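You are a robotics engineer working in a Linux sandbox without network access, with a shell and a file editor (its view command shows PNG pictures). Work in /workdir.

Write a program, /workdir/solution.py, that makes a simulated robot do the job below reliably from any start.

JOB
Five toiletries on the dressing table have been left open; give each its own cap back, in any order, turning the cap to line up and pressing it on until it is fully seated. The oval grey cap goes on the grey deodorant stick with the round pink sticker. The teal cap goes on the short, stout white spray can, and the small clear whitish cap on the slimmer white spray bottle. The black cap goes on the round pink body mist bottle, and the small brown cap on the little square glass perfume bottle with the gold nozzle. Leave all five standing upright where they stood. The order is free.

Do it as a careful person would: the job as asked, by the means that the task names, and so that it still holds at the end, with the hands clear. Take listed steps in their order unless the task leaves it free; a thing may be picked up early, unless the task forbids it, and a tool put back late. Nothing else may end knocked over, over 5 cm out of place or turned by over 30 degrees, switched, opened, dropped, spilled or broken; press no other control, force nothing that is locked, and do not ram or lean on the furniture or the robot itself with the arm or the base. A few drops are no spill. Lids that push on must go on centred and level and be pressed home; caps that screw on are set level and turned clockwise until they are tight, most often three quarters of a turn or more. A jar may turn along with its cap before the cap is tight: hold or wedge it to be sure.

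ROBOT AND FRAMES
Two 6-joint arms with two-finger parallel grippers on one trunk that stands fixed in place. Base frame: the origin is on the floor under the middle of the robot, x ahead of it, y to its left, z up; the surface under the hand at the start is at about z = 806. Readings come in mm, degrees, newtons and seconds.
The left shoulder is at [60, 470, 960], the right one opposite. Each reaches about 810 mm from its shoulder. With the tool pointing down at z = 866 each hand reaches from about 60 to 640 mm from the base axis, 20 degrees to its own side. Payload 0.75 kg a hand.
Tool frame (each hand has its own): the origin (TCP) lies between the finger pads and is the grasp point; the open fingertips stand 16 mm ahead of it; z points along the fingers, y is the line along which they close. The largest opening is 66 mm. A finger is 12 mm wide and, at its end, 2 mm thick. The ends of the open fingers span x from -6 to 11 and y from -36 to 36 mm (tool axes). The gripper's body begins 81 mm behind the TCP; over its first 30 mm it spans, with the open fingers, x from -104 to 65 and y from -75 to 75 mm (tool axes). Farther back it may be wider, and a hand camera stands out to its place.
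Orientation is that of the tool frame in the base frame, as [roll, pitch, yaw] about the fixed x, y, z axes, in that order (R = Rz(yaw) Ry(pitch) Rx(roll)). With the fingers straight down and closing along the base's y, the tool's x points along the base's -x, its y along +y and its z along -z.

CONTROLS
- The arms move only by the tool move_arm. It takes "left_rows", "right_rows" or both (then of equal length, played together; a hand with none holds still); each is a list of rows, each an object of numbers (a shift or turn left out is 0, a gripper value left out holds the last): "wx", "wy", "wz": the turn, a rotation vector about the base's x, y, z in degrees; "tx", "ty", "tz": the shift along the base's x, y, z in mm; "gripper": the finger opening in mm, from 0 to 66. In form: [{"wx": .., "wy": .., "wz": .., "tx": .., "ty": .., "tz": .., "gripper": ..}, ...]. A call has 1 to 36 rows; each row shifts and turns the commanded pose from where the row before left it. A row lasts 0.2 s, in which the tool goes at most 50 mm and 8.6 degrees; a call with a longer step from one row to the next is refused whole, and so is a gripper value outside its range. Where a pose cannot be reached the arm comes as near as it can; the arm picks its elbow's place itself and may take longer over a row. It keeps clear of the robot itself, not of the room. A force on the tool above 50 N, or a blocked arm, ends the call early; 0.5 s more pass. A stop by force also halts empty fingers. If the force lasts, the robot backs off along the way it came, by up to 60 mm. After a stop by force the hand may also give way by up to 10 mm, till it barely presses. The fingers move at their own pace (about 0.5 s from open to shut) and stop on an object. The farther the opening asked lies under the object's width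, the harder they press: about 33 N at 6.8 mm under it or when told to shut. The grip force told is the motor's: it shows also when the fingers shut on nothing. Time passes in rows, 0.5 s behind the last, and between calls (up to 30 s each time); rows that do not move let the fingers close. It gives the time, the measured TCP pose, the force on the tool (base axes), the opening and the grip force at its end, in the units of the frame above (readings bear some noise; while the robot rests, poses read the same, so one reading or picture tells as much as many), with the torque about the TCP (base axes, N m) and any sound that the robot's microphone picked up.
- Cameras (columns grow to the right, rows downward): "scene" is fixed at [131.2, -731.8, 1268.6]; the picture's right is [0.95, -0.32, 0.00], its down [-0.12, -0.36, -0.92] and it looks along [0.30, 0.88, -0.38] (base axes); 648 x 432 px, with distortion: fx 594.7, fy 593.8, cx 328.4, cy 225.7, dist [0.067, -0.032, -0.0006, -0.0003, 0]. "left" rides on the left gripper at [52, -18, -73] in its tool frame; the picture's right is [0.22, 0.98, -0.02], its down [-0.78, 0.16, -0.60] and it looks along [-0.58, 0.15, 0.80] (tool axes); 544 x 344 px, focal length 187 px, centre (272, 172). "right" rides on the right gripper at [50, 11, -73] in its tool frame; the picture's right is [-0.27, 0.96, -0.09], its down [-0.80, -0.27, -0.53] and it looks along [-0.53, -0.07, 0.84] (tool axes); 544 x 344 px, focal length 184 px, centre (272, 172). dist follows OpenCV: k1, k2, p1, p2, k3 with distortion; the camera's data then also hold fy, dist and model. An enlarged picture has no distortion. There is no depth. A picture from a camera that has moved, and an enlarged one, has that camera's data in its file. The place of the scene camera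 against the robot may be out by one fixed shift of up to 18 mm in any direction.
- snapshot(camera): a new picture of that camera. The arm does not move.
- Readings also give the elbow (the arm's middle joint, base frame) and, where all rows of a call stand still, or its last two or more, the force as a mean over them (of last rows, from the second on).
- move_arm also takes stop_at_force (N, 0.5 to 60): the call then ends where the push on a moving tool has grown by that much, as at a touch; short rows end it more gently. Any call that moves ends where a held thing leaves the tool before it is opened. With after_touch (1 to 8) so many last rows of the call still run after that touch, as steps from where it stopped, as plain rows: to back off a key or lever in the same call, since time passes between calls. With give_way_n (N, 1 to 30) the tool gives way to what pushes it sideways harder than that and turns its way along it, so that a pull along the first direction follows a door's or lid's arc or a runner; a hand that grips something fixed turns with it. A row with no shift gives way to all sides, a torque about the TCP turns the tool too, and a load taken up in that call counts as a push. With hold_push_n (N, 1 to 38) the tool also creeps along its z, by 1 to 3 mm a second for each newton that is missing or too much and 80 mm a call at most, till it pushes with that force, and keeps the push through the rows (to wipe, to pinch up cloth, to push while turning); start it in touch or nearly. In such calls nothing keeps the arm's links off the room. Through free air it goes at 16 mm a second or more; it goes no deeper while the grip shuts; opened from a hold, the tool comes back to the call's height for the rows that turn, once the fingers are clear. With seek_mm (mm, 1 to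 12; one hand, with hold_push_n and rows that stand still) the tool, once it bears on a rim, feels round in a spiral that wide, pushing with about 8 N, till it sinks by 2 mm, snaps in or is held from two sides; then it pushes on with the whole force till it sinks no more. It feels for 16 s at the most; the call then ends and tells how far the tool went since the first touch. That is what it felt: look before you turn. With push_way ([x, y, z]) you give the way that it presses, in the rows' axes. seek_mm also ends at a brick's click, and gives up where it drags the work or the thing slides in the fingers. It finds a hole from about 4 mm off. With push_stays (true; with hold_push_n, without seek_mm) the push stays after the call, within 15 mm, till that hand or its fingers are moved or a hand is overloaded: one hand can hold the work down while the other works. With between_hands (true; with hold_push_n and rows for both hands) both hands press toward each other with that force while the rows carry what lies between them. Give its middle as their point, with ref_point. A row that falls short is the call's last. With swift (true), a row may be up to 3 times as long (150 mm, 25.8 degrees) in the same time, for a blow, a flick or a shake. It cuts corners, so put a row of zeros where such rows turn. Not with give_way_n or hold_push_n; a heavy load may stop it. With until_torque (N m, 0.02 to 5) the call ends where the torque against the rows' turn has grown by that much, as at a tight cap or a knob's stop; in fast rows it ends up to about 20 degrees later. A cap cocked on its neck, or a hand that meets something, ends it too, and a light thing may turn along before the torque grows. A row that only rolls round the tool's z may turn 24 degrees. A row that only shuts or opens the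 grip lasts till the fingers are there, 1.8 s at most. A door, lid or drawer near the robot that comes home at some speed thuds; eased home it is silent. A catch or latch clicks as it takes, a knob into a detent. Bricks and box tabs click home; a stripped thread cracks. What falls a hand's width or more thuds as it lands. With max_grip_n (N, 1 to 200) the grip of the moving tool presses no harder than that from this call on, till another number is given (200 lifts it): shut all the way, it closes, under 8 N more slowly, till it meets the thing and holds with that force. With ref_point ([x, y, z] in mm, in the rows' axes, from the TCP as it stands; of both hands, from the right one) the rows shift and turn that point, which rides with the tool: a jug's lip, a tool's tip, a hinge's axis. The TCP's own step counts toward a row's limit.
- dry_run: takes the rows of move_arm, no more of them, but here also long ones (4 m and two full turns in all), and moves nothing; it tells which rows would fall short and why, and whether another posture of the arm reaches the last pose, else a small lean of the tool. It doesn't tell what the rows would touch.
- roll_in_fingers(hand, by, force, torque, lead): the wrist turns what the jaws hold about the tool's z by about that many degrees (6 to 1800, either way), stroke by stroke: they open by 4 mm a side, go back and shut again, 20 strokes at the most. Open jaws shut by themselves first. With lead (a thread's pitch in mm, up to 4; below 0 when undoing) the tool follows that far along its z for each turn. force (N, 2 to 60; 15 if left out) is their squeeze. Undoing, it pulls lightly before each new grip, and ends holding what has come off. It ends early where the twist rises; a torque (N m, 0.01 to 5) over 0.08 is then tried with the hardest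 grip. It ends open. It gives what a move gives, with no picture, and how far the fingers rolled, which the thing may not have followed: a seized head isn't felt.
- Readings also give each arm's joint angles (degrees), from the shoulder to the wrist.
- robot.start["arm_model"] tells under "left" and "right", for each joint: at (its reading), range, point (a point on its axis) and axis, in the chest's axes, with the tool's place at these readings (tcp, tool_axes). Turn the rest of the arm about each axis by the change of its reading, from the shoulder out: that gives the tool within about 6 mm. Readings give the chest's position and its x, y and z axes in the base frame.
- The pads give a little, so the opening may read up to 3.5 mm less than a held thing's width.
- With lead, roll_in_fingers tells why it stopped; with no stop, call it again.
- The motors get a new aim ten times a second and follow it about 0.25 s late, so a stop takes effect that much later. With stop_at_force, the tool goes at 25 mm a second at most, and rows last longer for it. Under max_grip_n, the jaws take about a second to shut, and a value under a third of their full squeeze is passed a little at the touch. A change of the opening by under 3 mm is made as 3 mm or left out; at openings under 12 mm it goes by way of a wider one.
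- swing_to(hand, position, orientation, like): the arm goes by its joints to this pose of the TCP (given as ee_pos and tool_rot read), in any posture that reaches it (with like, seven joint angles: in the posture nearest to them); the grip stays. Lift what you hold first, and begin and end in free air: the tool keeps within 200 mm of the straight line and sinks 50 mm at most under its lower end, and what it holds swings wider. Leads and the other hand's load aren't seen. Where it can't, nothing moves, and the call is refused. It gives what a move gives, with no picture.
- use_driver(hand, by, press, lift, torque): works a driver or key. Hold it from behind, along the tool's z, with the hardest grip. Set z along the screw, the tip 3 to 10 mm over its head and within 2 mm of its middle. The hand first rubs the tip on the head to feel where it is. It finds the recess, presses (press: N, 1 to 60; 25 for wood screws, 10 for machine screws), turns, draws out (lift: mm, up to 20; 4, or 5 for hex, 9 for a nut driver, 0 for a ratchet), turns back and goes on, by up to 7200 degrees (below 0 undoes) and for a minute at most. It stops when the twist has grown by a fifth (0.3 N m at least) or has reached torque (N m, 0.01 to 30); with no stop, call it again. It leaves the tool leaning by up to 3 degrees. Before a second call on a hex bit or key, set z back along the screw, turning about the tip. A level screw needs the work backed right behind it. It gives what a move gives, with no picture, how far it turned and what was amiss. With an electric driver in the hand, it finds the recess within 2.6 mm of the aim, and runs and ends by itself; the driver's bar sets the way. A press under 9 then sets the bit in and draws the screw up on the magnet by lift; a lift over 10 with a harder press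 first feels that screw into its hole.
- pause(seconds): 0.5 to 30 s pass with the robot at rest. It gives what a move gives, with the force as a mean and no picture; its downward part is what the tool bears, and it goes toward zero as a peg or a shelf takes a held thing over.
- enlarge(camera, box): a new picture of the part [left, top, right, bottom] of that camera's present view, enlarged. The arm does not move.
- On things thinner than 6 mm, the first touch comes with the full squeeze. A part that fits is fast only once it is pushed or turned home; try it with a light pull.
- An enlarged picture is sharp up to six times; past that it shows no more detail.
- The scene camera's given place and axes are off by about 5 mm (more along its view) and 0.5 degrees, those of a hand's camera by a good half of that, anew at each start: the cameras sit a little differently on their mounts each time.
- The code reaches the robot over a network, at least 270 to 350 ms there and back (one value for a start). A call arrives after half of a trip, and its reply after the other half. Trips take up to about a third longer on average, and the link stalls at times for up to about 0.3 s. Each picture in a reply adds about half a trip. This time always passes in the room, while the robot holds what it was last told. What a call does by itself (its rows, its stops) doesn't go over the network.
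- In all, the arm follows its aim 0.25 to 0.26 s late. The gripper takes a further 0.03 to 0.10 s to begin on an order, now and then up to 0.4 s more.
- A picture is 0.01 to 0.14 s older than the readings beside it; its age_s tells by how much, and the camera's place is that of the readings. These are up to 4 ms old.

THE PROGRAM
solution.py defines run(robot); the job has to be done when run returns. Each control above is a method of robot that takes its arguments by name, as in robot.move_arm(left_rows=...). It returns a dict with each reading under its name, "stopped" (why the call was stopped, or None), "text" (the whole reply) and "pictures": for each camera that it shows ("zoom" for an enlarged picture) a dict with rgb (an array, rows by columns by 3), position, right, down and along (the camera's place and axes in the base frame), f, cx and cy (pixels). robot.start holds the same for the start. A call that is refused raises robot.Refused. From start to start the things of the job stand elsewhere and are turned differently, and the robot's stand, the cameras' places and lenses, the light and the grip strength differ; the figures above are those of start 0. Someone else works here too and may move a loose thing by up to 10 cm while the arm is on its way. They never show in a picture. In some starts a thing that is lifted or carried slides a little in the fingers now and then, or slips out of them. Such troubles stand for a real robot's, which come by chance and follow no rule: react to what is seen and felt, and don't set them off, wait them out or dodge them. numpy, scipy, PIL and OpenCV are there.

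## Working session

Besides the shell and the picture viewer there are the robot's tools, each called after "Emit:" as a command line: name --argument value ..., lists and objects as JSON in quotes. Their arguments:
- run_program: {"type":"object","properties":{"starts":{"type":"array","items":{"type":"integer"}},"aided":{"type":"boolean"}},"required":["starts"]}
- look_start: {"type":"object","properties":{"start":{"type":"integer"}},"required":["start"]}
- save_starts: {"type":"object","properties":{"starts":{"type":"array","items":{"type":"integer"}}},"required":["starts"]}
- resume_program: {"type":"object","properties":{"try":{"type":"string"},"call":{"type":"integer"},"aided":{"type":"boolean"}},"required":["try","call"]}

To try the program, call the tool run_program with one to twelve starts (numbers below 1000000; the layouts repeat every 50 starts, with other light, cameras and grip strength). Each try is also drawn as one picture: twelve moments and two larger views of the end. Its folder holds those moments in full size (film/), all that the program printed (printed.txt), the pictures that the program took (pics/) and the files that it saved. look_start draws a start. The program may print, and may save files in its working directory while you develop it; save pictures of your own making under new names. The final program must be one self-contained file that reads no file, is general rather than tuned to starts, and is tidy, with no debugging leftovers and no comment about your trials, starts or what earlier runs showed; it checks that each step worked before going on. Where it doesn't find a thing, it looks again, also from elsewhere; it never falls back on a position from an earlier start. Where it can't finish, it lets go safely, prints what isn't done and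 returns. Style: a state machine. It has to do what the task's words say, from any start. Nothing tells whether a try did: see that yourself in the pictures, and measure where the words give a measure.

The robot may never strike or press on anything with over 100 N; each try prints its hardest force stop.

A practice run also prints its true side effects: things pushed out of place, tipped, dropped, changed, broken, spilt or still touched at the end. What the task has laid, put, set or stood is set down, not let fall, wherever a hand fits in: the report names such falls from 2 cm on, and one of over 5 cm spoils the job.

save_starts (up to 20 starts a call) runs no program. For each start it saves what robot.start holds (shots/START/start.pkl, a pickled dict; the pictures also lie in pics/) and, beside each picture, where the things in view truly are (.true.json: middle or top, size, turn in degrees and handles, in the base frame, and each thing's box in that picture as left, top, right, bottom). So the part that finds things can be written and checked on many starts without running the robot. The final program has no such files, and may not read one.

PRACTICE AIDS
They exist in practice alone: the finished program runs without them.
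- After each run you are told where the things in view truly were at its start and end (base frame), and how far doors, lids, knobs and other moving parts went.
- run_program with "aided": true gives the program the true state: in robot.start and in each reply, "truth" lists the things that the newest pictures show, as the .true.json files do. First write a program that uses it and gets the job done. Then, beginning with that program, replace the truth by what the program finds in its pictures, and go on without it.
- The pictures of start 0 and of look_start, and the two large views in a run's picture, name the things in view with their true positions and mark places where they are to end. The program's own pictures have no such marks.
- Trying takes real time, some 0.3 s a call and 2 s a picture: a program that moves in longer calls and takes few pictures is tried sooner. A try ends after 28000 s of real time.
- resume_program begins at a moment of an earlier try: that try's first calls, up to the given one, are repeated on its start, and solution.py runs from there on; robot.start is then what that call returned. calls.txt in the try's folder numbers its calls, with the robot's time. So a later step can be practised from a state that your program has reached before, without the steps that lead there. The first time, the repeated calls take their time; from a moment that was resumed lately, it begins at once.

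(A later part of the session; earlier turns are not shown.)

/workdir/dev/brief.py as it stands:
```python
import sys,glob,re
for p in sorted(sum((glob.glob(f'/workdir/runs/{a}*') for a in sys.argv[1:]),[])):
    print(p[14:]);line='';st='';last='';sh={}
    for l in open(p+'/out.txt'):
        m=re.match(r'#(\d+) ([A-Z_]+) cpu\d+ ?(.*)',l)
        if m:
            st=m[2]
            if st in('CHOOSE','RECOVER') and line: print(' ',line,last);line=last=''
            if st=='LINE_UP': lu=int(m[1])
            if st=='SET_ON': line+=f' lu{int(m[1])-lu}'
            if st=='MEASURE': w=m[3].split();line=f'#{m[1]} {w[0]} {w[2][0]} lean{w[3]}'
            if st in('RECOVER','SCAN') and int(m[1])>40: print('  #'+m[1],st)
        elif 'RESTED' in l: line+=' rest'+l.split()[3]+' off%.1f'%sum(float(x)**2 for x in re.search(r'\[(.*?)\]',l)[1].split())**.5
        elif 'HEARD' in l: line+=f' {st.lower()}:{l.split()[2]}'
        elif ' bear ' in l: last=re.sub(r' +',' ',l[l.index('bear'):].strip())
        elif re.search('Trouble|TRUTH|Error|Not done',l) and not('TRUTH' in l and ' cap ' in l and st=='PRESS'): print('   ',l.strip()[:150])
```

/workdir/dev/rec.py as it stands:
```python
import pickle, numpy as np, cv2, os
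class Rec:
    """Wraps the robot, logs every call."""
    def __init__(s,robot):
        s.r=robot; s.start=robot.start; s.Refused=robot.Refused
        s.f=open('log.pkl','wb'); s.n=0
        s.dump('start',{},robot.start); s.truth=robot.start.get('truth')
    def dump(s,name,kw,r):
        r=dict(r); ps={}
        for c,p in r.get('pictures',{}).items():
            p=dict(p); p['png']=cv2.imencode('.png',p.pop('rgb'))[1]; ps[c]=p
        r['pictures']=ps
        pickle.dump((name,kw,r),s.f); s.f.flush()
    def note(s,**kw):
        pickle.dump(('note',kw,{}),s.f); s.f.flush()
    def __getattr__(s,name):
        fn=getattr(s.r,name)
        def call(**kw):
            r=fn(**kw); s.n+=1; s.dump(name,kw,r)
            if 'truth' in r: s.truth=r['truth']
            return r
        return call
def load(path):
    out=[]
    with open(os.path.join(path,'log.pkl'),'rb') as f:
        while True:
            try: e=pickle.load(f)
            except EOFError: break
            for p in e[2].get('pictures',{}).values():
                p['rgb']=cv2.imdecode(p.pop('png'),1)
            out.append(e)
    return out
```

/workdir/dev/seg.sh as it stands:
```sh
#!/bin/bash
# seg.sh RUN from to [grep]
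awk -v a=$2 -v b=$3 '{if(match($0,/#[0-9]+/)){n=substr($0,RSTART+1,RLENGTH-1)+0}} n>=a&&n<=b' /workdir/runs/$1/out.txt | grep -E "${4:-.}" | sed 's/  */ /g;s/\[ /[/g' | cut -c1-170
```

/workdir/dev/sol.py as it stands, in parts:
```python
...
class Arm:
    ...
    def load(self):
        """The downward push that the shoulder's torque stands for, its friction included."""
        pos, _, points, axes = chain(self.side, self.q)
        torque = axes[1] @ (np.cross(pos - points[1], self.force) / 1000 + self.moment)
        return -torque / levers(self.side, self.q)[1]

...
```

Emit:
run_program --starts '[1018,1023,1024,1026,1027,1028,1029,1030,1031,1032]' --aided true

```text
start 1018: the program ran to its end; ended at 854 s after 475 calls; force stops 0; side effects: none; picture: runs/024_start1018/film.png
truly, at the start (base frame, mm): deodorant stick middle [354.0, 214.0, 859.0], turned 59.0 degrees; dry shampoo can middle [539.0, 170.0, 855.0], turned -92.0 degrees; small face mist middle [448.0, -46.0, 858.0], turned -142.0 degrees; pink body mist middle [408.0, -134.0, 860.0], turned -75.0 degrees; square perfume bottle middle [520.0, -284.0, 848.0], turned -58.0 degrees; pink body mist spray button middle [408.0, -134.0, 918.0], slid to -0.0 (shut 0.0, open 4.0); small face mist spray button middle [448.0, -46.0, 914.0], slid to -0.0 (shut 0.0, open 4.0); deodorant stick cap middle [347.0, 140.0, 828.0], turned -38.0 degrees; pink body mist cap middle [348.0, -172.0, 828.0], turned -121.0 degrees; dry shampoo can cap middle [350.0, 36.0, 829.0], turned -39.0 degrees; small face mist cap middle [344.0, -87.0, 827.0], turned -125.0 degrees; square perfume bottle cap middle [343.0, -306.0, 826.0], turned -87.0 degrees; square perfume bottle spray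 button middle [520.0, -284.0, 895.0], slid to -0.0 (shut 0.0, open 4.0); dry shampoo can spray button middle [539.0, 170.0, 908.0], slid to -0.0 (shut 0.0, open 4.0); round perfume bottle cap middle [626.0, 161.0, 1033.0], turned -84.0 degrees; lilac liner brush middle [586.0, 182.0, 920.0], turned -172.0 degrees
truly, at the end (base frame, mm): deodorant stick middle [355.0, 214.0, 859.0], turned 60.0 degrees; dry shampoo can middle [536.0, 169.0, 855.0], turned -91.0 degrees; small face mist middle [448.0, -46.0, 858.0], turned -142.0 degrees; pink body mist middle [408.0, -134.0, 860.0], turned -75.0 degrees; square perfume bottle middle [522.0, -283.0, 848.0], turned -58.0 degrees; pink body mist cap middle [408.0, -134.0, 917.0], turned -98.0 degrees; deodorant stick cap middle [355.0, 214.0, 900.0], turned -120.0 degrees; speaker power button middle [483.0, 384.0, 855.0], slid to -0.0 (shut 0.0, open 2.0); speaker play button middle [486.0, 354.0, 855.0], slid to -0.0 (shut 0.0, open 2.0); square perfume bottle cap middle [522.0, -283.0, 893.0], turned -77.0 degrees; portable radio speaker middle [510.0, 371.0, 832.0], turned -84.0 degrees; small face mist cap middle [448.0, -46.0, 910.0], turned -57.0 degrees; setting spray cap middle [640.0, -407.0, 1051.0], turned -131.0 degrees; roll-on cap middle [610.0, -247.0, 898.0], turned -79.0 degrees; no smoking sign middle [416.0, -570.0, 812.0], turned -93.0 degrees; mascara cap middle [568.0, -515.0, 889.0], turned -138.0 degrees
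truly, parts that move: pink body mist spray button slides from 0 (shut) to 4 (open) mm: -0 at the start, -0 to -0 on the way, -0 at the end; small face mist spray button slides from 0 (shut) to 4 (open) mm: -0 at the start, -0 to -0 on the way, -0 at the end; square perfume bottle spray button slides from 0 (shut) to 4 (open) mm: -0 at the start, -0 to -0 on the way, -0 at the end; dry shampoo can spray button slides from 0 (shut) to 4 (open) mm: -0 at the start, -0 to -0 on the way, -0 at the end; speaker play button slides from 0 (shut) to 2 (open) mm: -0 at the start, -0 to -0 on the way, -0 at the end; speaker power button slides from 0 (shut) to 2 (open) mm: -0 at the start, -0 to -0 on the way, -0 at the end; drop-shaped perfume bottle spray button slides from 0 (shut) to 4 (open) mm: -0 at the start, -0 to -0 on the way, -0 at the end; deodorant spray button slides from 0 (shut) to 3 (open) mm: -0 at the start, -0 to -0 on the way, -0 at the end
done 5

start 1023: the program ran to its end; ended at 766 s after 428 calls; force stops 0; side effects: none; picture: runs/024_start1023/film.png
truly, at the start (base frame, mm): deodorant stick middle [310.0, 343.0, 804.0], turned 42.0 degrees; dry shampoo can middle [401.0, 134.0, 801.0], turned -162.0 degrees; small face mist middle [463.0, 97.0, 805.0], turned -147.0 degrees; pink body mist middle [501.0, -163.0, 807.0], turned 171.0 degrees; square perfume bottle middle [425.0, -63.0, 795.0], turned -79.0 degrees; square perfume bottle spray button middle [425.0, -63.0, 839.0], slid to -0.0 (shut 0.0, open 4.0); pink body mist spray button middle [501.0, -163.0, 864.0], slid to -0.0 (shut 0.0, open 4.0); square perfume bottle cap middle [311.0, -147.0, 774.0], turned -84.0 degrees; pink body mist cap middle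 [322.0, -58.0, 776.0], turned -57.0 degrees; setting spray cap middle [584.0, -232.0, 980.0], turned -127.0 degrees; green mousse can cap middle [548.0, 148.0, 964.0], turned -147.0 degrees; dry shampoo can spray button middle [401.0, 134.0, 852.0], slid to -0.0 (shut 0.0, open 4.0); roll-on cap middle [536.0, -82.0, 840.0], turned -159.0 degrees; round perfume bottle cap middle [541.0, 273.0, 968.0], turned -83.0 degrees; setting spray middle [584.0, -232.0, 914.0], turned -127.0 degrees; powder jar lid middle [592.0, -173.0, 883.0], turned -84.0 degrees
truly, at the end (base frame, mm): deodorant stick middle [308.0, 344.0, 804.0], turned 43.0 degrees; dry shampoo can middle [401.0, 134.0, 801.0], turned -162.0 degrees; small face mist middle [463.0, 97.0, 805.0], turned -147.0 degrees; pink body mist middle [502.0, -163.0, 807.0], turned 171.0 degrees; square perfume bottle middle [426.0, -62.0, 795.0], turned -79.0 degrees; deodorant stick cap middle [308.0, 344.0, 842.0], turned 42.0 degrees; portable radio speaker middle [423.0, 455.0, 779.0], turned -80.0 degrees; charging cable plug middle [324.0, -432.0, 763.0], turned 111.0 degrees; travel atomiser cap middle [543.0, 381.0, 937.0], turned -82.0 degrees; no smoking sign middle [394.0, -391.0, 760.0], turned -89.0 degrees; white charging cable middle [362.0, -447.0, 763.0]; travel atomiser middle [543.0, 381.0, 894.0], turned -82.0 degrees; mascara cap middle [526.0, -333.0, 830.0], turned -134.0 degrees; lilac liner brush middle [502.0, 291.0, 860.0], turned -168.0 degrees; drop-shaped perfume bottle spray button middle [558.0, 332.0, 947.0], slid to -0.0 (shut 0.0, open 4.0); drop-shaped perfume bottle cap middle [558.0, 332.0, 948.0], turned -86.0 degrees
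truly, parts that move: square perfume bottle spray button slides from 0 (shut) to 4 (open) mm: -0 at the start, -0 to -0 on the way, -0 at the end; pink body mist spray button slides from 0 (shut) to 4 (open) mm: -0 at the start, -0 to -0 on the way, -0 at the end; dry shampoo can spray button slides from 0 (shut) to 4 (open) mm: -0 at the start, -0 to -0 on the way, -0 at the end; drop-shaped perfume bottle spray button slides from 0 (shut) to 4 (open) mm: -0 at the start, -0 to -0 on the way, -0 at the end; peach perfume bottle spray button slides from 0 (shut) to 4 (open) mm: -0 at the start, -0 to -0 on the way, -0 at the end; small face mist spray button slides from 0 (shut) to 4 (open) mm: -0 at the start, -0 to -0 on the way, -0 at the end; lotion pump slides from 0 (shut) to 9 (open) mm: -0 at the start, -0 to -0 on the way, -0 at the end; curler handle turns from 0 (shut) to 15 (open) degrees: -0 at the start, -0 to -0 on the way, -0 at the end
done 5

start 1024: the program ran to its end; ended at 765 s after 446 calls; force stops 0; side effects: none; picture: runs/024_start1024/film.png
truly, at the start (base frame, mm): deodorant stick middle [494.0, 320.0, 928.0], turned -8.0 degrees; dry shampoo can middle [404.0, 360.0, 925.0], turned -163.0 degrees; small face mist middle [541.0, 174.0, 930.0], turned -88.0 degrees; pink body mist middle [405.0, 119.0, 932.0], turned -78.0 degrees; square perfume bottle middle [343.0, -175.0, 917.0], turned 107.0 degrees; pink body mist spray button middle [405.0, 119.0, 998.0], slid to -0.0 (shut 0.0, open 5.0); dry shampoo can spray button middle [404.0, 360.0, 983.0], slid to -0.0 (shut 0.0, open 5.0); dry shampoo can cap middle [320.0, 220.0, 896.0], turned -93.0 degrees; deodorant stick cap middle [305.0, 343.0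, 894.0], turned -116.0 degrees; charging cable plug middle [373.0, -406.0, 881.0], turned 112.0 degrees; small face mist cap middle [348.0, 122.0, 894.0], turned -97.0 degrees; white charging cable middle [416.0, -421.0, 880.0]; charging cable plug middle [440.0, -448.0, 883.0], turned -96.0 degrees; cotton pad jar lid middle [597.0, -453.0, 1058.0], turned -83.0 degrees; small face mist spray button middle [541.0, 174.0, 994.0], slid to -0.0 (shut 0.0, open 5.0); cotton pad middle [597.0, -453.0, 1003.0]
truly, at the end (base frame, mm): deodorant stick middle [495.0, 321.0, 928.0], turned -7.0 degrees; dry shampoo can middle [404.0, 360.0, 925.0], turned -163.0 degrees; small face mist middle [541.0, 174.0, 930.0], turned -88.0 degrees; pink body mist middle [405.0, 119.0, 932.0], turned -78.0 degrees; square perfume bottle middle [344.0, -174.0, 917.0], turned 107.0 degrees; dry shampoo can cap middle [404.0, 360.0, 985.0], turned -69.0 degrees; dry shampoo can spray button middle [404.0, 360.0, 983.0], slid to -0.0 (shut 0.0, open 5.0); square perfume bottle cap middle [344.0, -174.0, 966.0], turned -125.0 degrees; deodorant stick cap middle [495.0, 321.0, 972.0], turned 168.0 degrees; charging cable plug middle [373.0, -406.0, 881.0], turned 112.0 degrees; lilac liner brush middle [554.0, 403.0, 993.0], turned -167.0 degrees; white charging cable middle [416.0, -421.0, 880.0]; no smoking sign middle [450.0, -359.0, 877.0], turned -88.0 degrees; round perfume bottle cap middle [600.0, 383.0, 1117.0], turned -87.0 degrees; charging cable plug middle [440.0, -448.0, 883.0], turned -96.0 degrees; portable radio speaker middle [462.0, 584.0, 899.0], turned -79.0 degrees
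truly, parts that move: pink body mist spray button slides from 0 (shut) to 5 (open) mm: -0 at the start, -0 to -0 on the way, -0 at the end; dry shampoo can spray button slides from 0 (shut) to 5 (open) mm: -0 at the start, -0 to -0 on the way, -0 at the end; small face mist spray button slides from 0 (shut) to 5 (open) mm: -0 at the start, -0 to -0 on the way, -0 at the end; square perfume bottle spray button slides from 0 (shut) to 5 (open) mm: -0 at the start, -0 to -0 on the way, -0 at the end; curler handle turns from 0 (shut) to 15 (open) degrees: -0 at the start, -0 to -0 on the way, -0 at the end; wide table drawer slides from 0 (shut) to 300 (open) mm: -0 at the start, -0 to -0 on the way, -0 at the end
done 5

start 1026: the program ran to its end; ended at 799 s after 453 calls; force stops 0; side effects: none; picture: runs/024_start1026/film.png
truly, at the start (base frame, mm): deodorant stick middle [489.0, 349.0, 774.0], turned 86.0 degrees; dry shampoo can middle [516.0, 188.0, 769.0], turned -52.0 degrees; small face mist middle [512.0, 34.0, 772.0], turned -73.0 degrees; pink body mist middle [543.0, -100.0, 774.0], turned -99.0 degrees; square perfume bottle middle [420.0, -147.0, 764.0], turned 144.0 degrees; square perfume bottle spray button middle [420.0, -147.0, 809.0], slid to -0.0 (shut 0.0, open 4.0); square perfume bottle cap middle [367.0, -111.0, 743.0], turned -118.0 degrees; pink body mist cap middle [374.0, -12.0, 745.0], turned -31.0 degrees; small face mist spray button middle [512.0, 34.0, 824.0], slid to -0.0 (shut 0.0, open 4.0); pink body mist spray button middle [543.0, -100.0, 828.0], slid to -0.0 (shut 0.0, open 4.0); small face mist cap middle [378.0, 87.0, 743.0], turned -138.0 degrees; roll-on cap middle [610.0, -54.0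, 806.0], turned -88.0 degrees; dry shampoo can spray button middle [516.0, 188.0, 818.0], slid to -0.0 (shut 0.0, open 4.0); dry shampoo can cap middle [373.0, 167.0, 745.0], turned -89.0 degrees; deodorant stick cap middle [366.0, 277.0, 744.0], turned -87.0 degrees; round perfume bottle cap middle [631.0, 297.0, 936.0], turned -92.0 degrees
truly, at the end (base frame, mm): deodorant stick middle [489.0, 349.0, 774.0], turned 86.0 degrees; dry shampoo can middle [516.0, 188.0, 769.0], turned -51.0 degrees; small face mist middle [512.0, 33.0, 772.0], turned -73.0 degrees; pink body mist middle [544.0, -100.0, 774.0], turned -99.0 degrees; square perfume bottle middle [422.0, -145.0, 764.0], turned 144.0 degrees; charging cable plug middle [371.0, -401.0, 733.0], turned 108.0 degrees; deodorant stick cap middle [489.0, 349.0, 811.0], turned -92.0 degrees; square perfume bottle cap middle [422.0, -145.0, 807.0], turned -58.0 degrees; white charging cable middle [409.0, -417.0, 732.0]; no smoking sign middle [444.0, -363.0, 729.0], turned -92.0 degrees; charging cable plug middle [429.0, -443.0, 734.0], turned -100.0 degrees; speaker play button middle [498.0, 473.0, 768.0], slid to -0.0 (shut 0.0, open 1.0); no entry sign middle [466.0, -396.0, 731.0], turned -94.0 degrees; portable radio speaker middle [519.0, 489.0, 748.0], turned -83.0 degrees; mascara cap middle [581.0, -312.0, 798.0], turned -137.0 degrees; cotton pad jar lid middle [571.0, -458.0, 882.0], turned -87.0 degrees
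truly, parts that move: square perfume bottle spray button slides from 0 (shut) to 4 (open) mm: -0 at the start, -0 to 1.8 on the way, -0 at the end; small face mist spray button slides from 0 (shut) to 4 (open) mm: -0 at the start, -0 to -0 on the way, -0 at the end; pink body mist spray button slides from 0 (shut) to 4 (open) mm: -0 at the start, -0 to -0 on the way, -0 at the end; dry shampoo can spray button slides from 0 (shut) to 4 (open) mm: -0 at the start, -0 to -0 on the way, -0 at the end; drop-shaped perfume bottle spray button slides from 0 (shut) to 4 (open) mm: -0 at the start, -0 to -0 on the way, -0 at the end; curler handle turns from 0 (shut) to 15 (open) degrees: -0 at the start, -0 to -0 on the way, -0 at the end; speaker play button slides from 0 (shut) to 1 (open) mm: -0 at the start, -0 to -0 on the way, -0 at the end; speaker power button slides from 0 (shut) to 1 (open) mm: -0 at the start, -0 to -0 on the way, -0 at the end
done 5

start 1027: the program ran to its end; ended at 947 s after 530 calls; force stops 0; side effects: none; picture: runs/024_start1027/film.png
truly, at the start (base frame, mm): deodorant stick middle [423.0, 292.0, 739.0], turned -49.0 degrees; dry shampoo can middle [445.0, 201.0, 734.0], turned -17.0 degrees; small face mist middle [418.0, 135.0, 739.0], turned -80.0 degrees; pink body mist middle [474.0, -14.0, 741.0], turned 123.0 degrees; square perfume bottle middle [432.0, -215.0, 729.0], turned 47.0 degrees; pink body mist cap middle [369.0, -21.0, 712.0], turned -103.0 degrees; pink body mist spray button middle [474.0, -14.0, 795.0], slid to -0.0 (shut 0.0, open 4.0); square perfume bottle cap middle [379.0, -102.0, 709.0], turned -101.0 degrees; round perfume bottle cap middle [624.0, 283.0, 889.0], turned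 -93.0 degrees; dry shampoo can spray button middle [445.0, 201.0, 779.0], slid to -0.0 (shut 0.0, open 4.0); square perfume bottle spray button middle [432.0, -215.0, 769.0], slid to -0.0 (shut 0.0, open 4.0); small face mist cap middle [378.0, 72.0, 711.0], turned -90.0 degrees; small face mist spray button middle [418.0, 135.0, 791.0], slid to -0.0 (shut 0.0, open 4.0); green mousse can cap middle [617.0, 162.0, 879.0], turned -97.0 degrees; drop-shaped perfume bottle cap middle [643.0, 340.0, 870.0], turned -91.0 degrees; drop-shaped perfume bottle spray button middle [643.0, 340.0, 870.0], slid to -0.0 (shut 0.0, open 4.0)
truly, at the end (base frame, mm): deodorant stick middle [423.0, 293.0, 739.0], turned -50.0 degrees; dry shampoo can middle [446.0, 198.0, 734.0], turned -17.0 degrees; small face mist middle [418.0, 135.0, 739.0], turned -80.0 degrees; pink body mist middle [474.0, -14.0, 741.0], turned 123.0 degrees; square perfume bottle middle [433.0, -215.0, 729.0], turned 47.0 degrees; deodorant stick cap middle [423.0, 293.0, 774.0], turned -48.0 degrees; square perfume bottle cap middle [433.0, -215.0, 767.0], turned -144.0 degrees; charging cable plug middle [355.0, -377.0, 700.0], turned 106.0 degrees; white charging cable middle [391.0, -395.0, 700.0]; no smoking sign middle [426.0, -344.0, 697.0], turned -94.0 degrees; charging cable plug middle [409.0, -420.0, 702.0], turned -102.0 degrees; no entry sign middle [446.0, -375.0, 698.0], turned -96.0 degrees; cotton pad jar lid middle [544.0, -438.0, 843.0], turned -89.0 degrees; dry shampoo can cap middle [446.0, 198.0, 780.0], turned -104.0 degrees; mascara cap middle [558.0, -298.0, 767.0], turned -139.0 degrees; cotton pad middle [544.0, -438.0, 799.0]
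truly, parts that move: pink body mist spray button slides from 0 (shut) to 4 (open) mm: -0 at the start, -0 to -0 on the way, -0 at the end; dry shampoo can spray button slides from 0 (shut) to 4 (open) mm: -0 at the start, -0 to -0 on the way, -0 at the end; square perfume bottle spray button slides from 0 (shut) to 4 (open) mm: -0 at the start, -0 to -0 on the way, -0 at the end; small face mist spray button slides from 0 (shut) to 4 (open) mm: -0 at the start, -0 to -0 on the way, -0 at the end; drop-shaped perfume bottle spray button slides from 0 (shut) to 4 (open) mm: -0 at the start, -0 to -0 on the way, -0 at the end; curler handle turns from 0 (shut) to 15 (open) degrees: -0 at the start, -0 to -0 on the way, -0 at the end; speaker play button slides from 0 (shut) to 1 (open) mm: -0 at the start, -0 to -0 on the way, -0 at the end; deodorant spray button slides from 0 (shut) to 3 (open) mm: -0 at the start, -0 to -0 on the way, -0 at the end
done 5

start 1028: the program ran to its end; ended at 806 s after 446 calls; force stops 0; side effects: none; picture: runs/024_start1028/film.png
truly, at the start (base frame, mm): deodorant stick middle [486.0, 117.0, 840.0], turned 104.0 degrees; dry shampoo can middle [401.0, 142.0, 834.0], turned -141.0 degrees; small face mist middle [436.0, -81.0, 839.0], turned -153.0 degrees; pink body mist middle [402.0, -179.0, 841.0], turned 55.0 degrees; square perfume bottle middle [428.0, -316.0, 827.0], turned 161.0 degrees; setting spray cap middle [564.0, -328.0, 1018.0], turned -139.0 degrees; setting spray middle [564.0, -328.0, 951.0], turned -139.0 degrees; square perfume bottle spray button middle [428.0, -316.0, 873.0], slid to -0.0 (shut 0.0, open 4.0); dry shampoo can spray button middle [401.0, 142.0, 887.0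], slid to -0.0 (shut 0.0, open 4.0); powder jar lid middle [585.0, -262.0, 921.0], turned -121.0 degrees; curler handle middle [551.0, -398.0, 901.0], turned to -0.0 degrees (shut 0.0, open 15.0); mascara cap middle [494.0, -431.0, 865.0], turned -140.0 degrees; eyelash curler middle [562.0, -409.0, 913.0], turned -130.0 degrees; pink body mist spray button middle [402.0, -179.0, 900.0], slid to -0.0 (shut 0.0, open 4.0); powder jar middle [585.0, -262.0, 907.0], turned -121.0 degrees; eyeshadow brush middle [633.0, -380.0, 988.0], turned -90.0 degrees
truly, at the end (base frame, mm): deodorant stick middle [487.0, 116.0, 840.0], turned 104.0 degrees; dry shampoo can middle [401.0, 142.0, 834.0], turned -141.0 degrees; small face mist middle [436.0, -81.0, 839.0], turned -153.0 degrees; pink body mist middle [402.0, -180.0, 841.0], turned 55.0 degrees; square perfume bottle middle [429.0, -315.0, 827.0], turned 161.0 degrees; square perfume bottle cap middle [429.0, -315.0, 871.0], turned -30.0 degrees; pink body mist cap middle [402.0, -180.0, 899.0], turned -116.0 degrees; speaker play button middle [442.0, 417.0, 833.0], slid to -0.0 (shut 0.0, open 2.0); speaker power button middle [440.0, 446.0, 833.0], slid to -0.0 (shut 0.0, open 2.0); mascara cap middle [494.0, -431.0, 865.0], turned -140.0 degrees; setting spray cap middle [564.0, -328.0, 1018.0], turned -139.0 degrees; portable radio speaker middle [467.0, 433.0, 811.0], turned -86.0 degrees; setting spray middle [564.0, -328.0, 951.0], turned -139.0 degrees; no smoking sign middle [345.0, -480.0, 791.0], turned -95.0 degrees; curler handle middle [551.0, -398.0, 901.0], turned to -0.0 degrees (shut 0.0, open 15.0); small face mist cap middle [436.0, -81.0, 893.0], turned -79.0 degrees
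truly, parts that move: square perfume bottle spray button slides from 0 (shut) to 4 (open) mm: -0 at the start, -0 to -0 on the way, -0 at the end; dry shampoo can spray button slides from 0 (shut) to 4 (open) mm: -0 at the start, -0 to -0 on the way, -0 at the end; curler handle turns from 0 (shut) to 15 (open) degrees: -0 at the start, -0 to -0 on the way, -0 at the end; pink body mist spray button slides from 0 (shut) to 4 (open) mm: -0 at the start, -0 to -0 on the way, -0 at the end; speaker play button slides from 0 (shut) to 2 (open) mm: -0 at the start, -0 to -0 on the way, -0 at the end; drop-shaped perfume bottle spray button slides from 0 (shut) to 4 (open) mm: -0 at the start, -0 to -0 on the way, -0 at the end; small face mist spray button slides from 0 (shut) to 4 (open) mm: -0 at the start, -0 to -0 on the way, -0 at the end; deodorant spray button slides from 0 (shut) to 3 (open) mm: -0 at the start, -0 to -0 on the way, -0 at the end
done 5

start 1029: the program ran to its end; ended at 844 s after 483 calls; force stops 0; side effects: none; picture: runs/024_start1029/film.png
truly, at the start (base frame, mm): deodorant stick middle [459.0, 380.0, 840.0], turned 153.0 degrees; dry shampoo can middle [446.0, 103.0, 836.0], turned -92.0 degrees; small face mist middle [497.0, 19.0, 839.0], turned -23.0 degrees; pink body mist middle [513.0, -107.0, 841.0], turned 59.0 degrees; square perfume bottle middle [470.0, -195.0, 828.0], turned -138.0 degrees; dry shampoo can spray button middle [446.0, 103.0, 889.0], slid to -0.0 (shut 0.0, open 4.0); dry shampoo can cap middle [337.0, 128.0, 810.0], turned -102.0 degrees; pink body mist cap middle [354.0, -78.0, 809.0], turned -122.0 degrees; square perfume bottle spray button middle [470.0, -195.0, 873.0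], slid to -0.0 (shut 0.0, open 4.0); pink body mist spray button middle [513.0, -107.0, 900.0], slid to -0.0 (shut 0.0, open 4.0); square perfume bottle cap middle [346.0, -188.0, 806.0], turned -121.0 degrees; deodorant stick cap middle [327.0, 242.0, 809.0], turned -64.0 degrees; small face mist cap middle [338.0, 37.0, 807.0], turned -28.0 degrees; small face mist spray button middle [497.0, 19.0, 896.0], slid to -0.0 (shut 0.0, open 4.0); green mousse can cap middle [622.0, 135.0, 1007.0], turned -134.0 degrees; roll-on cap middle [608.0, -124.0, 879.0], turned -74.0 degrees
truly, at the end (base frame, mm): deodorant stick middle [460.0, 380.0, 840.0], turned 153.0 degrees; dry shampoo can middle [446.0, 103.0, 836.0], turned -92.0 degrees; small face mist middle [498.0, 19.0, 839.0], turned -23.0 degrees; pink body mist middle [511.0, -107.0, 841.0], turned 59.0 degrees; square perfume bottle middle [472.0, -194.0, 828.0], turned -137.0 degrees; deodorant stick cap middle [460.0, 380.0, 881.0], turned -27.0 degrees; speaker play button middle [470.0, 459.0, 834.0], slid to -0.0 (shut 0.0, open 2.0); square perfume bottle cap middle [472.0, -194.0, 872.0], turned -126.0 degrees; charging cable plug middle [347.0, -484.0, 796.0], turned 107.0 degrees; no smoking sign middle [425.0, -443.0, 792.0], turned -92.0 degrees; white charging cable middle [395.0, -485.0, 796.0]; portable radio speaker middle [494.0, 477.0, 812.0], turned -83.0 degrees; mascara cap middle [572.0, -385.0, 872.0], turned -137.0 degrees; no entry sign middle [449.0, -478.0, 794.0], turned -94.0 degrees; charging cable plug middle [410.0, -530.0, 798.0], turned -99.0 degrees; lilac liner brush middle [572.0, 294.0, 898.0], turned -171.0 degrees
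truly, parts that move: dry shampoo can spray button slides from 0 (shut) to 4 (open) mm: -0 at the start, -0 to -0 on the way, -0 at the end; square perfume bottle spray button slides from 0 (shut) to 4 (open) mm: -0 at the start, -0 to -0 on the way, -0 at the end; pink body mist spray button slides from 0 (shut) to 4 (open) mm: -0 at the start, -0 to -0 on the way, -0 at the end; small face mist spray button slides from 0 (shut) to 4 (open) mm: -0 at the start, -0 to -0 on the way, -0 at the end; speaker play button slides from 0 (shut) to 2 (open) mm: -0 at the start, -0 to -0 on the way, -0 at the end; drop-shaped perfume bottle spray button slides from 0 (shut) to 4 (open) mm: -0 at the start, -0 to -0 on the way, -0 at the end; curler handle turns from 0 (shut) to 15 (open) degrees: -0 at the start, -0 to -0 on the way, -0 at the end; deodorant spray button slides from 0 (shut) to 3 (open) mm: -0 at the start, -0 to -0 on the way, -0 at the end
done 5

start 1030: the program ran to its end; ended at 934 s after 502 calls; force stops 0; side effects: none; picture: runs/024_start1030/film.png
truly, at the start (base frame, mm): deodorant stick middle [476.0, 299.0, 769.0], turned 103.0 degrees; dry shampoo can middle [458.0, 210.0, 764.0], turned -12.0 degrees; small face mist middle [463.0, 77.0, 765.0], turned -140.0 degrees; pink body mist middle [485.0, -31.0, 767.0], turned -14.0 degrees; square perfume bottle middle [552.0, -196.0, 756.0], turned -157.0 degrees; pink body mist spray button middle [485.0, -31.0, 819.0], slid to -0.0 (shut 0.0, open 4.0); square perfume bottle cap middle [373.0, -122.0, 737.0], turned -54.0 degrees; pink body mist cap middle [360.0, -22.0, 738.0], turned -84.0 degrees; small face mist spray button middle [463.0, 77.0, 815.0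], slid to -0.0 (shut 0.0, open 4.0); dry shampoo can spray button middle [458.0, 210.0, 814.0], slid to -0.0 (shut 0.0, open 4.0); round perfume bottle cap middle [603.0, 299.0, 921.0], turned -83.0 degrees; green mousse can cap middle [606.0, 170.0, 923.0], turned -130.0 degrees; square perfume bottle spray button middle [552.0, -196.0, 797.0], slid to -0.0 (shut 0.0, open 4.0); small face mist cap middle [359.0, 69.0, 737.0], turned -65.0 degrees; setting spray cap middle [634.0, -207.0, 933.0], turned -128.0 degrees; drop-shaped perfume bottle spray button middle [624.0, 358.0, 902.0], slid to -0.0 (shut 0.0, open 4.0)
truly, at the end (base frame, mm): deodorant stick middle [476.0, 299.0, 769.0], turned 103.0 degrees; dry shampoo can middle [458.0, 210.0, 764.0], turned -12.0 degrees; small face mist middle [463.0, 77.0, 765.0], turned -141.0 degrees; pink body mist middle [483.0, -33.0, 767.0], turned -14.0 degrees; square perfume bottle middle [557.0, -194.0, 756.0], turned -157.0 degrees; deodorant stick cap middle [476.0, 299.0, 807.0], turned -77.0 degrees; charging cable plug middle [369.0, -399.0, 727.0], turned 109.0 degrees; white charging cable middle [407.0, -415.0, 727.0]; no smoking sign middle [440.0, -361.0, 724.0], turned -91.0 degrees; dry shampoo can cap middle [458.0, 210.0, 815.0], turned -93.0 degrees; portable radio speaker middle [492.0, 485.0, 742.0], turned -82.0 degrees; charging cable plug middle [427.0, -440.0, 729.0], turned -99.0 degrees; no entry sign middle [462.0, -392.0, 725.0], turned -93.0 degrees; lilac liner brush middle [567.0, 318.0, 821.0], turned -170.0 degrees; travel atomiser cap middle [610.0, 407.0, 892.0], turned -83.0 degrees; round perfume bottle cap middle [603.0, 299.0, 921.0], turned -83.0 degrees
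truly, parts that move: pink body mist spray button slides from 0 (shut) to 4 (open) mm: -0 at the start, -0 to -0 on the way, -0 at the end; small face mist spray button slides from 0 (shut) to 4 (open) mm: -0 at the start, -0 to -0 on the way, -0 at the end; dry shampoo can spray button slides from 0 (shut) to 4 (open) mm: -0 at the start, -0 to -0 on the way, -0 at the end; square perfume bottle spray button slides from 0 (shut) to 4 (open) mm: -0 at the start, -0 to -0 on the way, -0 at the end; drop-shaped perfume bottle spray button slides from 0 (shut) to 4 (open) mm: -0 at the start, -0 to -0 on the way, -0 at the end; peach perfume bottle spray button slides from 0 (shut) to 4 (open) mm: -0 at the start, -0 to -0 on the way, -0 at the end; curler handle turns from 0 (shut) to 15 (open) degrees: -0 at the start, -0 to -0 on the way, -0 at the end; speaker play button slides from 0 (shut) to 1 (open) mm: -0 at the start, -0 to -0 on the way, -0 at the end
done 5

start 1031: the program ran to its end; ended at 851 s after 479 calls; force stops 0; side effects: none; picture: runs/024_start1031/film.png
truly, at the start (base frame, mm): deodorant stick middle [487.0, 262.0, 830.0], turned -155.0 degrees; dry shampoo can middle [589.0, 204.0, 825.0], turned -9.0 degrees; small face mist middle [487.0, 87.0, 828.0], turned 160.0 degrees; pink body mist middle [462.0, -48.0, 830.0], turned -75.0 degrees; square perfume bottle middle [323.0, -210.0, 819.0], turned -106.0 degrees; pink body mist spray button middle [462.0, -48.0, 887.0], slid to -0.0 (shut 0.0, open 4.0); square perfume bottle spray button middle [323.0, -210.0, 867.0], slid to -0.0 (shut 0.0, open 4.0); pink body mist cap middle [384.0, -42.0, 798.0], turned -107.0 degrees; square perfume bottle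 cap middle [355.0, -132.0, 797.0], turned -107.0 degrees; small face mist spray button middle [487.0, 87.0, 883.0], slid to -0.0 (shut 0.0, open 4.0); small face mist cap middle [385.0, 46.0, 796.0], turned -125.0 degrees; dry shampoo can cap middle [393.0, 169.0, 799.0], turned -123.0 degrees; roll-on cap middle [608.0, -131.0, 867.0], turned -128.0 degrees; deodorant stick cap middle [408.0, 255.0, 798.0], turned -119.0 degrees; roll-on deodorant middle [608.0, -131.0, 830.0], turned -128.0 degrees; deodorant spray button middle [687.0, -124.0, 964.0], slid to -0.0 (shut 0.0, open 3.0)
truly, at the end (base frame, mm): deodorant stick middle [487.0, 262.0, 830.0], turned -155.0 degrees; dry shampoo can middle [583.0, 205.0, 825.0], turned -7.0 degrees; small face mist middle [486.0, 87.0, 828.0], turned 160.0 degrees; pink body mist middle [462.0, -49.0, 830.0], turned -75.0 degrees; square perfume bottle middle [323.0, -210.0, 819.0], turned -106.0 degrees; square perfume bottle cap middle [323.0, -210.0, 865.0], turned 11.0 degrees; charging cable plug middle [306.0, -449.0, 786.0], turned 101.0 degrees; no smoking sign middle [388.0, -421.0, 782.0], turned -101.0 degrees; white charging cable middle [349.0, -473.0, 785.0]; deodorant stick cap middle [487.0, 262.0, 871.0], turned -154.0 degrees; mascara cap middle [540.0, -388.0, 857.0], turned -146.0 degrees; no entry sign middle [406.0, -458.0, 784.0], turned -103.0 degrees; charging cable plug middle [360.0, -503.0, 787.0], turned -109.0 degrees; cotton pad jar lid middle [506.0, -541.0, 944.0], turned -96.0 degrees; silver mascara middle [540.0, -388.0, 827.0], turned -146.0 degrees; cotton pad middle [506.0, -541.0, 895.0]
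truly, parts that move: pink body mist spray button slides from 0 (shut) to 4 (open) mm: -0 at the start, -0 to -0 on the way, -0 at the end; square perfume bottle spray button slides from 0 (shut) to 4 (open) mm: -0 at the start, -0 to -0 on the way, -0 at the end; small face mist spray button slides from 0 (shut) to 4 (open) mm: -0 at the start, -0 to -0 on the way, -0 at the end; deodorant spray button slides from 0 (shut) to 3 (open) mm: -0 at the start, -0 to -0 on the way, -0 at the end; dry shampoo can spray button slides from 0 (shut) to 4 (open) mm: -0 at the start, -0 to -0 on the way, -0 at the end; curler handle turns from 0 (shut) to 15 (open) degrees: -0 at the start, -0 to -0 on the way, -0 at the end; speaker play button slides from 0 (shut) to 2 (open) mm: -0 at the start, -0 to -0 on the way, -0 at the end
done 5

start 1032: the program ran to its end; ended at 790 s after 448 calls; force stops 0; side effects: none; picture: runs/024_start1032/film.png
truly, at the start (base frame, mm): deodorant stick middle [557.0, 184.0, 844.0], turned -134.0 degrees; dry shampoo can middle [567.0, 9.0, 837.0], turned -154.0 degrees; small face mist middle [481.0, 61.0, 843.0], turned -152.0 degrees; pink body mist middle [501.0, -18.0, 845.0], turned 99.0 degrees; square perfume bottle middle [386.0, -285.0, 832.0], turned 28.0 degrees; square perfume bottle spray button middle [386.0, -285.0, 880.0], slid to -0.0 (shut 0.0, open 4.0); pink body mist cap middle [366.0, -100.0, 812.0], turned -39.0 degrees; square perfume bottle cap middle [355.0, -199.0, 809.0], turned -94.0 degrees; pink body mist spray button middle [501.0, -18.0, 906.0], slid to -0.0 (shut 0.0, open 4.0); small face mist cap middle [363.0, 11.0, 810.0], turned -69.0 degrees; small face mist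 spray button middle [481.0, 61.0, 902.0], slid to -0.0 (shut 0.0, open 4.0); dry shampoo can spray button middle [567.0, 9.0, 889.0], slid to -0.0 (shut 0.0, open 4.0); roll-on cap middle [618.0, -161.0, 879.0], turned -97.0 degrees; dry shampoo can cap middle [368.0, 118.0, 812.0], turned -135.0 degrees; roll-on deodorant middle [618.0, -161.0, 842.0], turned -97.0 degrees; setting spray cap middle [629.0, -341.0, 1029.0], turned -137.0 degrees
truly, at the end (base frame, mm): deodorant stick middle [557.0, 185.0, 844.0], turned -134.0 degrees; dry shampoo can middle [569.0, 7.0, 837.0], turned -154.0 degrees; small face mist middle [481.0, 61.0, 843.0], turned -152.0 degrees; pink body mist middle [501.0, -17.0, 845.0], turned 99.0 degrees; square perfume bottle middle [389.0, -282.0, 832.0], turned 28.0 degrees; square perfume bottle cap middle [389.0, -282.0, 878.0], turned -65.0 degrees; charging cable plug middle [310.0, -508.0, 798.0], turned 99.0 degrees; no smoking sign middle [393.0, -478.0, 795.0], turned -99.0 degrees; white charging cable middle [359.0, -518.0, 798.0]; mascara cap middle [547.0, -439.0, 875.0], turned -144.0 degrees; no entry sign middle [412.0, -515.0, 796.0], turned -101.0 degrees; speaker play button middle [556.0, 420.0, 837.0], slid to -0.0 (shut 0.0, open 2.0); speaker power button middle [556.0, 450.0, 837.0], slid to -0.0 (shut 0.0, open 2.0); setting spray cap middle [629.0, -341.0, 1029.0], turned -137.0 degrees; charging cable plug middle [366.0, -562.0, 800.0], turned -107.0 degrees; silver mascara middle [547.0, -439.0, 843.0], turned -144.0 degrees
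truly, parts that move: square perfume bottle spray button slides from 0 (shut) to 4 (open) mm: -0 at the start, -0 to -0 on the way, -0 at the end; pink body mist spray button slides from 0 (shut) to 4 (open) mm: -0 at the start, -0 to -0 on the way, -0 at the end; small face mist spray button slides from 0 (shut) to 4 (open) mm: -0 at the start, -0 to -0 on the way, -0 at the end; dry shampoo can spray button slides from 0 (shut) to 4 (open) mm: -0 at the start, -0 to -0 on the way, -0 at the end; speaker play button slides from 0 (shut) to 2 (open) mm: -0 at the start, -0 to -0 on the way, -0 at the end; curler handle turns from 0 (shut) to 15 (open) degrees: -0 at the start, -0 to -0 on the way, -0 at the end; speaker power button slides from 0 (shut) to 2 (open) mm: -0 at the start, -0 to -0 on the way, -0 at the end; drop-shaped perfume bottle spray button slides from 0 (shut) to 4 (open) mm: -0 at the start, -0 to -0 on the way, -0 at the end
done 5
```

```bash
cd /workdir/dev; cp sol.py sol_024.py; python3 brief.py 024 | sed 's/press:snap //;s/ e\[.*//;s/ cap//' | grep -v "RECOVER\|SCAN" | awk '/^024/{printf "\n%s:",$0;next}{gsub(/^ +/,"");printf " %s |",$0}' | sed 's/TRUTH//g;s/\.0//g'; echo; grep -h "LINE_UP.*oval" ../runs/024*/out.txt | awk '{printf "%s ",$NF}'
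```

```text
024_start1018: #73 oval l lean20 lu12 rest1.8 off0.3 bear 18 | #191  dry shampoo can [539, 170, 855]->[536, 170, 855] tilt 1 | #144 teal l lean25 lu11 rest1.6 off1.6 bear 18 | #220 brown r lean10 lu24 rest8 off2.1 bear 6 | #300 clear r lean15 lu26 rest9.7 off1.1 bear 6 | #381 black r lean15 lu36 rest2 off0.2 bear 9 |
024_start1023: #73 oval l lean5 lu12 rest2.6 off0.5 bear 27 | #166  pink body mist [322, -58, 776]->[320, -55, 776] tilt 0 | #146 black r lean25 lu12 rest1.8 off0.5 bear 12 | #215 clear l lean15 lu10 rest9.1 off1.7 bear 18 | #286 brown r lean10 lu10 rest7.5 off2 bear 15 | #354 teal l lean10 lu12 rest1.4 off0.1 bear 15 |
024_start1024: #73 oval l lean5 lu12 rest1.4 off1.1 bear 6 | #150 clear l lean25 lu13 rest2.3 off0.2 bear 9 | #228 black l lean15 lu14 rest1.4 off0.7 bear 6 | #307 teal l lean15 lu14 rest2.9 off0.4 bear 3 | #378 brown r lean5 lu12 rest8.1 off1.7 bear 9 |
024_start1026: #73 oval l lean5 lu36 rest1.5 off0.7 bear 18 | #172 black r lean20 lu12 rest0.6 off0.8 bear 12 | #243 teal l lean5 lu10 rest1.6 off0.1 bear 3 | #384  small face mist [515, 32, 822]->[512, 33, 821] tilt 0 | #313 clear l lean20 lu15 rest8.7 off1.6 bear 3 | #386 brown r lean10 lu11 set_on:click rest4.3 off4.2 bear 6 |
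024_start1027: #73 oval l lean5 lu24 rest1.6 off1.2 bear 18 | #157 black r lean15 lu25 rest2.1 off0.3 bear 21 | #330  dry shampoo can [446, 199, 780]->[446, 198, 780] tilt 0 | #245 teal l lean5 lu25 rest0.9 off0.3 bear 9 | #332 brown r lean5 lu47 rest1.5 off0.9 bear 24 | #441 clear l lean5 lu25 rest1.3 off1 bear 24 |
024_start1028: #73 oval l lean35 lu12 rest1.5 off0.4 bear 24 | #149 clear r lean15 lu10 rest7.9 off1.4 bear 27 | #225 brown r lean5 lu11 rest6.7 off1.4 bear 18 | #295 teal l lean10 lu11 rest1.7 off0.4 bear 24 | #371 black r lean10 lu12 rest1.7 off0.3 bear 18 |
024_start1029: #73 oval l lean10 lu12 rest1.5 off1.4 bear 24 | #151 black r lean15 lu26 rest2 off0.5 bear 24 | #243 clear l lean25 lu9 rest2.4 off0.3 bear 24 | #322 brown r lean10 lu23 rest7.6 off2.4 bear 18 | #405 teal l lean15 lu12 rest1.3 off0.6 bear 24 |
024_start1030: #73 oval l lean5 lu11 rest2.3 off0.3 bear 6 | Trouble: the perfume bottle is not where it was. | #140 brown r lean35 lu36 rest5.6 off2  | #274 black r lean20 lu23 rest1.9 off0.4 bear 3 | #360 clear l lean10 lu10 rest2.7 off0.4  | #426 teal l lean5 lu22 rest3.2 off0.5 bear 3 |
024_start1031: #73 oval l lean10 lu11 rest3.3 off0.3 bear 21 | #202  dry shampoo can [589, 204, 825]->[586, 205, 826] tilt 3 | #205  dry shampoo can [586, 205, 826]->[583, 205, 825] tilt 0 | #146 teal l lean15 lu15 rest2.6 off0.2 bear 21 | #231 clear l lean15 lu11 rest1.2 off0.5 bear 27 | #308 black r lean15 lu25 rest2.4 off0.4 bear 21 | #398 brown r lean5 lu21 rest6.1 off1.1 bear 21 |
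024_start1032: #73 oval l lean15 lu11 rest3.4 off0.3 bear 6 | #144 teal l lean40 lu33 rest2.2 off0.5 bear 3 | #234 black r lean25 lu11 rest3.2 off0.4 bear 3 | #302 clear l lean15 lu13 rest9 off2.3  | #369 brown r lean15 lu24 rest7.3 off2 bear 6 |
51.4 25.9 29.6 26.4 42.5 49.8 27.4 26.2 49.0 28.3 
```

```bash
cd /workdir/dev; ./seg.sh 024_start1026 412 446 "nudge|HEARD|RESTED|SET_ON| spot perfume|catch check|catch set" | grep -v "catch spot" | cut -c1-100; ./seg.sh 024_start1030 205 240 "Trouble|HEARD|RESTED|CONFIRM|catch (set|conf)|PRESS"| cut -c1-100; ./seg.sh 024_start1026 378 386 | cut -c1-100; ./seg.sh 024_start1031 196 208 | cut -c1-100
```

```text
 #413 catch check_hold brown cap 0.88 d[0.14 0.21 0.03] [0. -0.]
 #413 spot perfume bottle n5 0.70 d[-0.21 -0.13 0.15] ang[144.01 -0.2 0.22] sc[-5.42 -4.16]
 #415 catch check_hold brown cap 0.83 d[-0.14 0.06 -0.46] [0. -0.]
 #415 spot perfume bottle n6 0.69 d[0.08 -0.1 0.07] ang[144.23 -0.19 0.27] sc[-5.43 -4.18]
 #416 nudge e[-0.75 0.11 10.21] L6.3
 #417 nudge e[-0.85 0.22 6.92] L5.2
 #418 nudge e[-0.26 0.22 6.02] L5.9
 #419 nudge e[0.05 0.57 3.92] L6.4
 #420 nudge e[0.22 0.99 1.81] L6.4
 #421 nudge e[-0.29 0.6 -0.19] L4.9
 #422 catch check_hold brown cap 0.89 d[0.1 0.19 -0.03] [0. -0.]
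 #422 spot perfume bottle n7 0.69 d[-0.12 -0.12 0.08] ang[144.5 -0.17 0.3 ] sc[-5.45 -4.18]
#422 SET_ON cpu86 brown cap right 10 [-25.66 41.74] [40.85 27.95 93.6 2.53 48.42 0.04] [6.41 -0.28 2
 #423 nudge e[-1.38 -0.21 21.26] L5.5
 #424 nudge e[-2.02 -0.95 19.76] L3.0
 #425 nudge e[-1.85 -1.08 18.55] L3.8
 #426 nudge e[-1.44 -0.93 17.75] L2.6
 #427 HEARD click
 #427 nudge e[-1.9 -1.45 11.85] L-0.2
 #428 nudge e[-1.72 -1.59 8.86] L-0.6
 #429 nudge e[-0.44 -1.27 6.35] L-1.6
 #430 nudge e[0.8 -0.39 6.04] L1.2
 #431 nudge e[1.46 0.09 6.04] L3.1
 #432 nudge e[2.12 0.92 5.04] L5.4
 #433 nudge e[3.09 1.74 3.94] L9.1
 #434 nudge e[3.61 2.19 3.34] L8.7
 RESTED brown cap 4.3 off [3.61 2.19] click width 36.0
 #437 catch set_on brown cap 0.95 d[2.02 2.11 0.32] [-0. 0.]
 #440 nudge e[0.06 -0.74 16.23] L6.2
 #441 nudge e[-0.38 -1.14 13.54] L3.3
 #442 nudge e[-0.64 -1.07 10.34] L2.5
 #443 nudge e[0.48 0.32 9.12] L5.7
 #444 nudge e[0.35 0.21 6.93] L5.2
 #445 nudge e[-0.46 -0.28 5.03] L5.5
 #446 nudge e[-0.18 0.03 3.13] L5.1
 RESTED brown cap 5.6 off [1.74 0.93] width 35.6
 #215 catch set_on brown cap 0.85 d[1.54 1.19 -0.91] [-0. -0.]
#215 PRESS cpu73 brown cap right 35 [2.36 -31.07] [38.56 43.68 69.95 -35.96 62.79 86.35] 35.6
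 #232 HEARD snap
#233 CONFIRM cpu73 brown cap right 35 [2.36 -31.07] [39.12 45.6 71.52 -38.53 59.81 90.64] 0.0
 #235 catch confirm perfume bottle 0.15 d[0.5 0.94 -0.01] [0. -0.]
Trouble: the perfume bottle is not where it was.
 #378 nudge e[0.94 0.14 2.4 ] L-1.5
 #379 nudge e[1.36 -0.18 2.39] L-0.2
 #380 nudge e[2.35 -1.26 2.98] L5.4
 #381 nudge e[3.36 -2.07 2.67] L9.6
 #382 HEARD snap
 #382 bear 3 e[1.68 -0.4 2. ] F[7.3 -7. 8.6]
#383 CONFIRM cpu83 clear cap left 20 [-95.25 -43.96] [-44.05 50.35 51.95 0.41 57.04 3.1 ] 0.0
 #384 TRUTH small face mist cap [515.0, 32.0, 822.0]->[512.0, 33.0, 821.0] tilt 0
 #385 catch confirm spray bottle 0.82 d[-0. -0.54 0.24] [-0. 0.]
#385 CHOOSE cpu83 clear cap left 20 [-95.25 -43.96] [-43.86 48.85 46.16 0.43 64.42 3.31] 0.0
#386 MEASURE cpu84 brown cap right 10 [-25.66 41.74] [34.29 -18.06 122.86 2.99 74.14 0.58] 65.7
 #196 nudge e[-0.18 0.1 10.86] L4.3
 #197 nudge e[0.4 -0.21 10.98] L5.1
 #198 nudge e[0.2 -0.01 9.97] L3.3
 #199 nudge e[0.01 0.1 7.17] L3.7
 #200 nudge e[0.48 -0.46 7.09] L5.2
 #201 nudge e[-0.35 -0.35 4.38] L5.3
 #202 TRUTH dry shampoo can [589.0, 204.0, 825.0]->[586.0, 205.0, 826.0] tilt 3
 #202 nudge e[-1.05 0.16 2.27] L3.7
 #203 nudge e[-0.37 -0.2 2.59] L4.3
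 #204 nudge e[-0.03 -0.2 1.59] L6.0
 #205 TRUTH dry shampoo can [586.0, 205.0, 826.0]->[583.0, 205.0, 825.0] tilt 0
 #205 release moved [0.1 -0.1 -0.1]
 RESTED teal cap 2.6 off [-0.03 -0.2 ] width 50.6
 #207 catch set_on teal cap 0.84 d[-5.9 1.08 0.2 ] [0. 0.]
#207 PRESS cpu72 teal cap left 15 [-12.09 -11.83] [-28.36 40.09 55.36 4.84 69.36 -16.81] 50.6
```

```bash
cd /workdir/dev; cat > yaw.py <<'E'
from off import *
for pre in sys.argv[1:]:
  for p in sorted(glob.glob(f'/workdir/runs/{pre}_start*')):
    L=load(p);T={};o=[];cap=None;est=None
    d=lambda:(T['deodorant stick cap']['yaw']-T['deodorant stick']['yaw']+90)%180-90
    for name,kw,r in L:
        if name=='note':
            if kw.get('name')=='deodorant stick' and kw['fit']=='spot': est=(np.degrees(kw['state'][3])-T['deodorant stick']['yaw']+90)%180-90
            if 'errors' in kw and kw['cap']=='oval cap' and kw['state'] in('set_on','press','choose'): o.append(f"{kw['state'][:3]} {d():.0f}")
            continue
        for t in r.get('truth',[]): T[t['name']]=t
    print(p[-9:],f'est{est:.1f}',*o[-3:],end=' | ')
E
python3 yaw.py 023 024
```

```text
3_start12 est-0.2 set 0 pre -1 cho 0 | 3_start14 est-0.9 set -1 pre -1 cho -1 | 3_start15 est0.2 set 1 pre 1 cho 1 | 3_start16 est1.0 set 0 pre -2 cho -2 | 3_start17 est0.1 set 0 pre 0 cho 0 | 3_start18 est0.4 set 0 pre 1 cho 1 | 3_start19 est-0.9 set 0 pre -1 cho 0 | 3_start21 est-0.6 set 0 pre -1 cho 0 | 3_start22 est-0.6 set -1 pre 0 cho 0 | 23_start6 est0.1 set 1 pre 0 cho 0 | start1018 est0.8 set 1 pre 0 cho 0 | start1023 est-0.4 set 1 pre 0 cho -1 | start1024 est0.7 set 0 pre -5 cho -5 | start1026 est-0.1 set 1 pre 1 cho 2 | start1027 est0.3 set 1 pre 2 cho 2 | start1028 est-0.3 set 1 pre 1 cho 0 | start1029 est-0.3 set 0 pre -1 cho 0 | start1030 est0.1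 set -1 pre 0 cho 0 | start1031 est0.2 set 1 pre 1 cho 1 | start1032 est-0.1 set 1 pre 1 cho 1 | 
```

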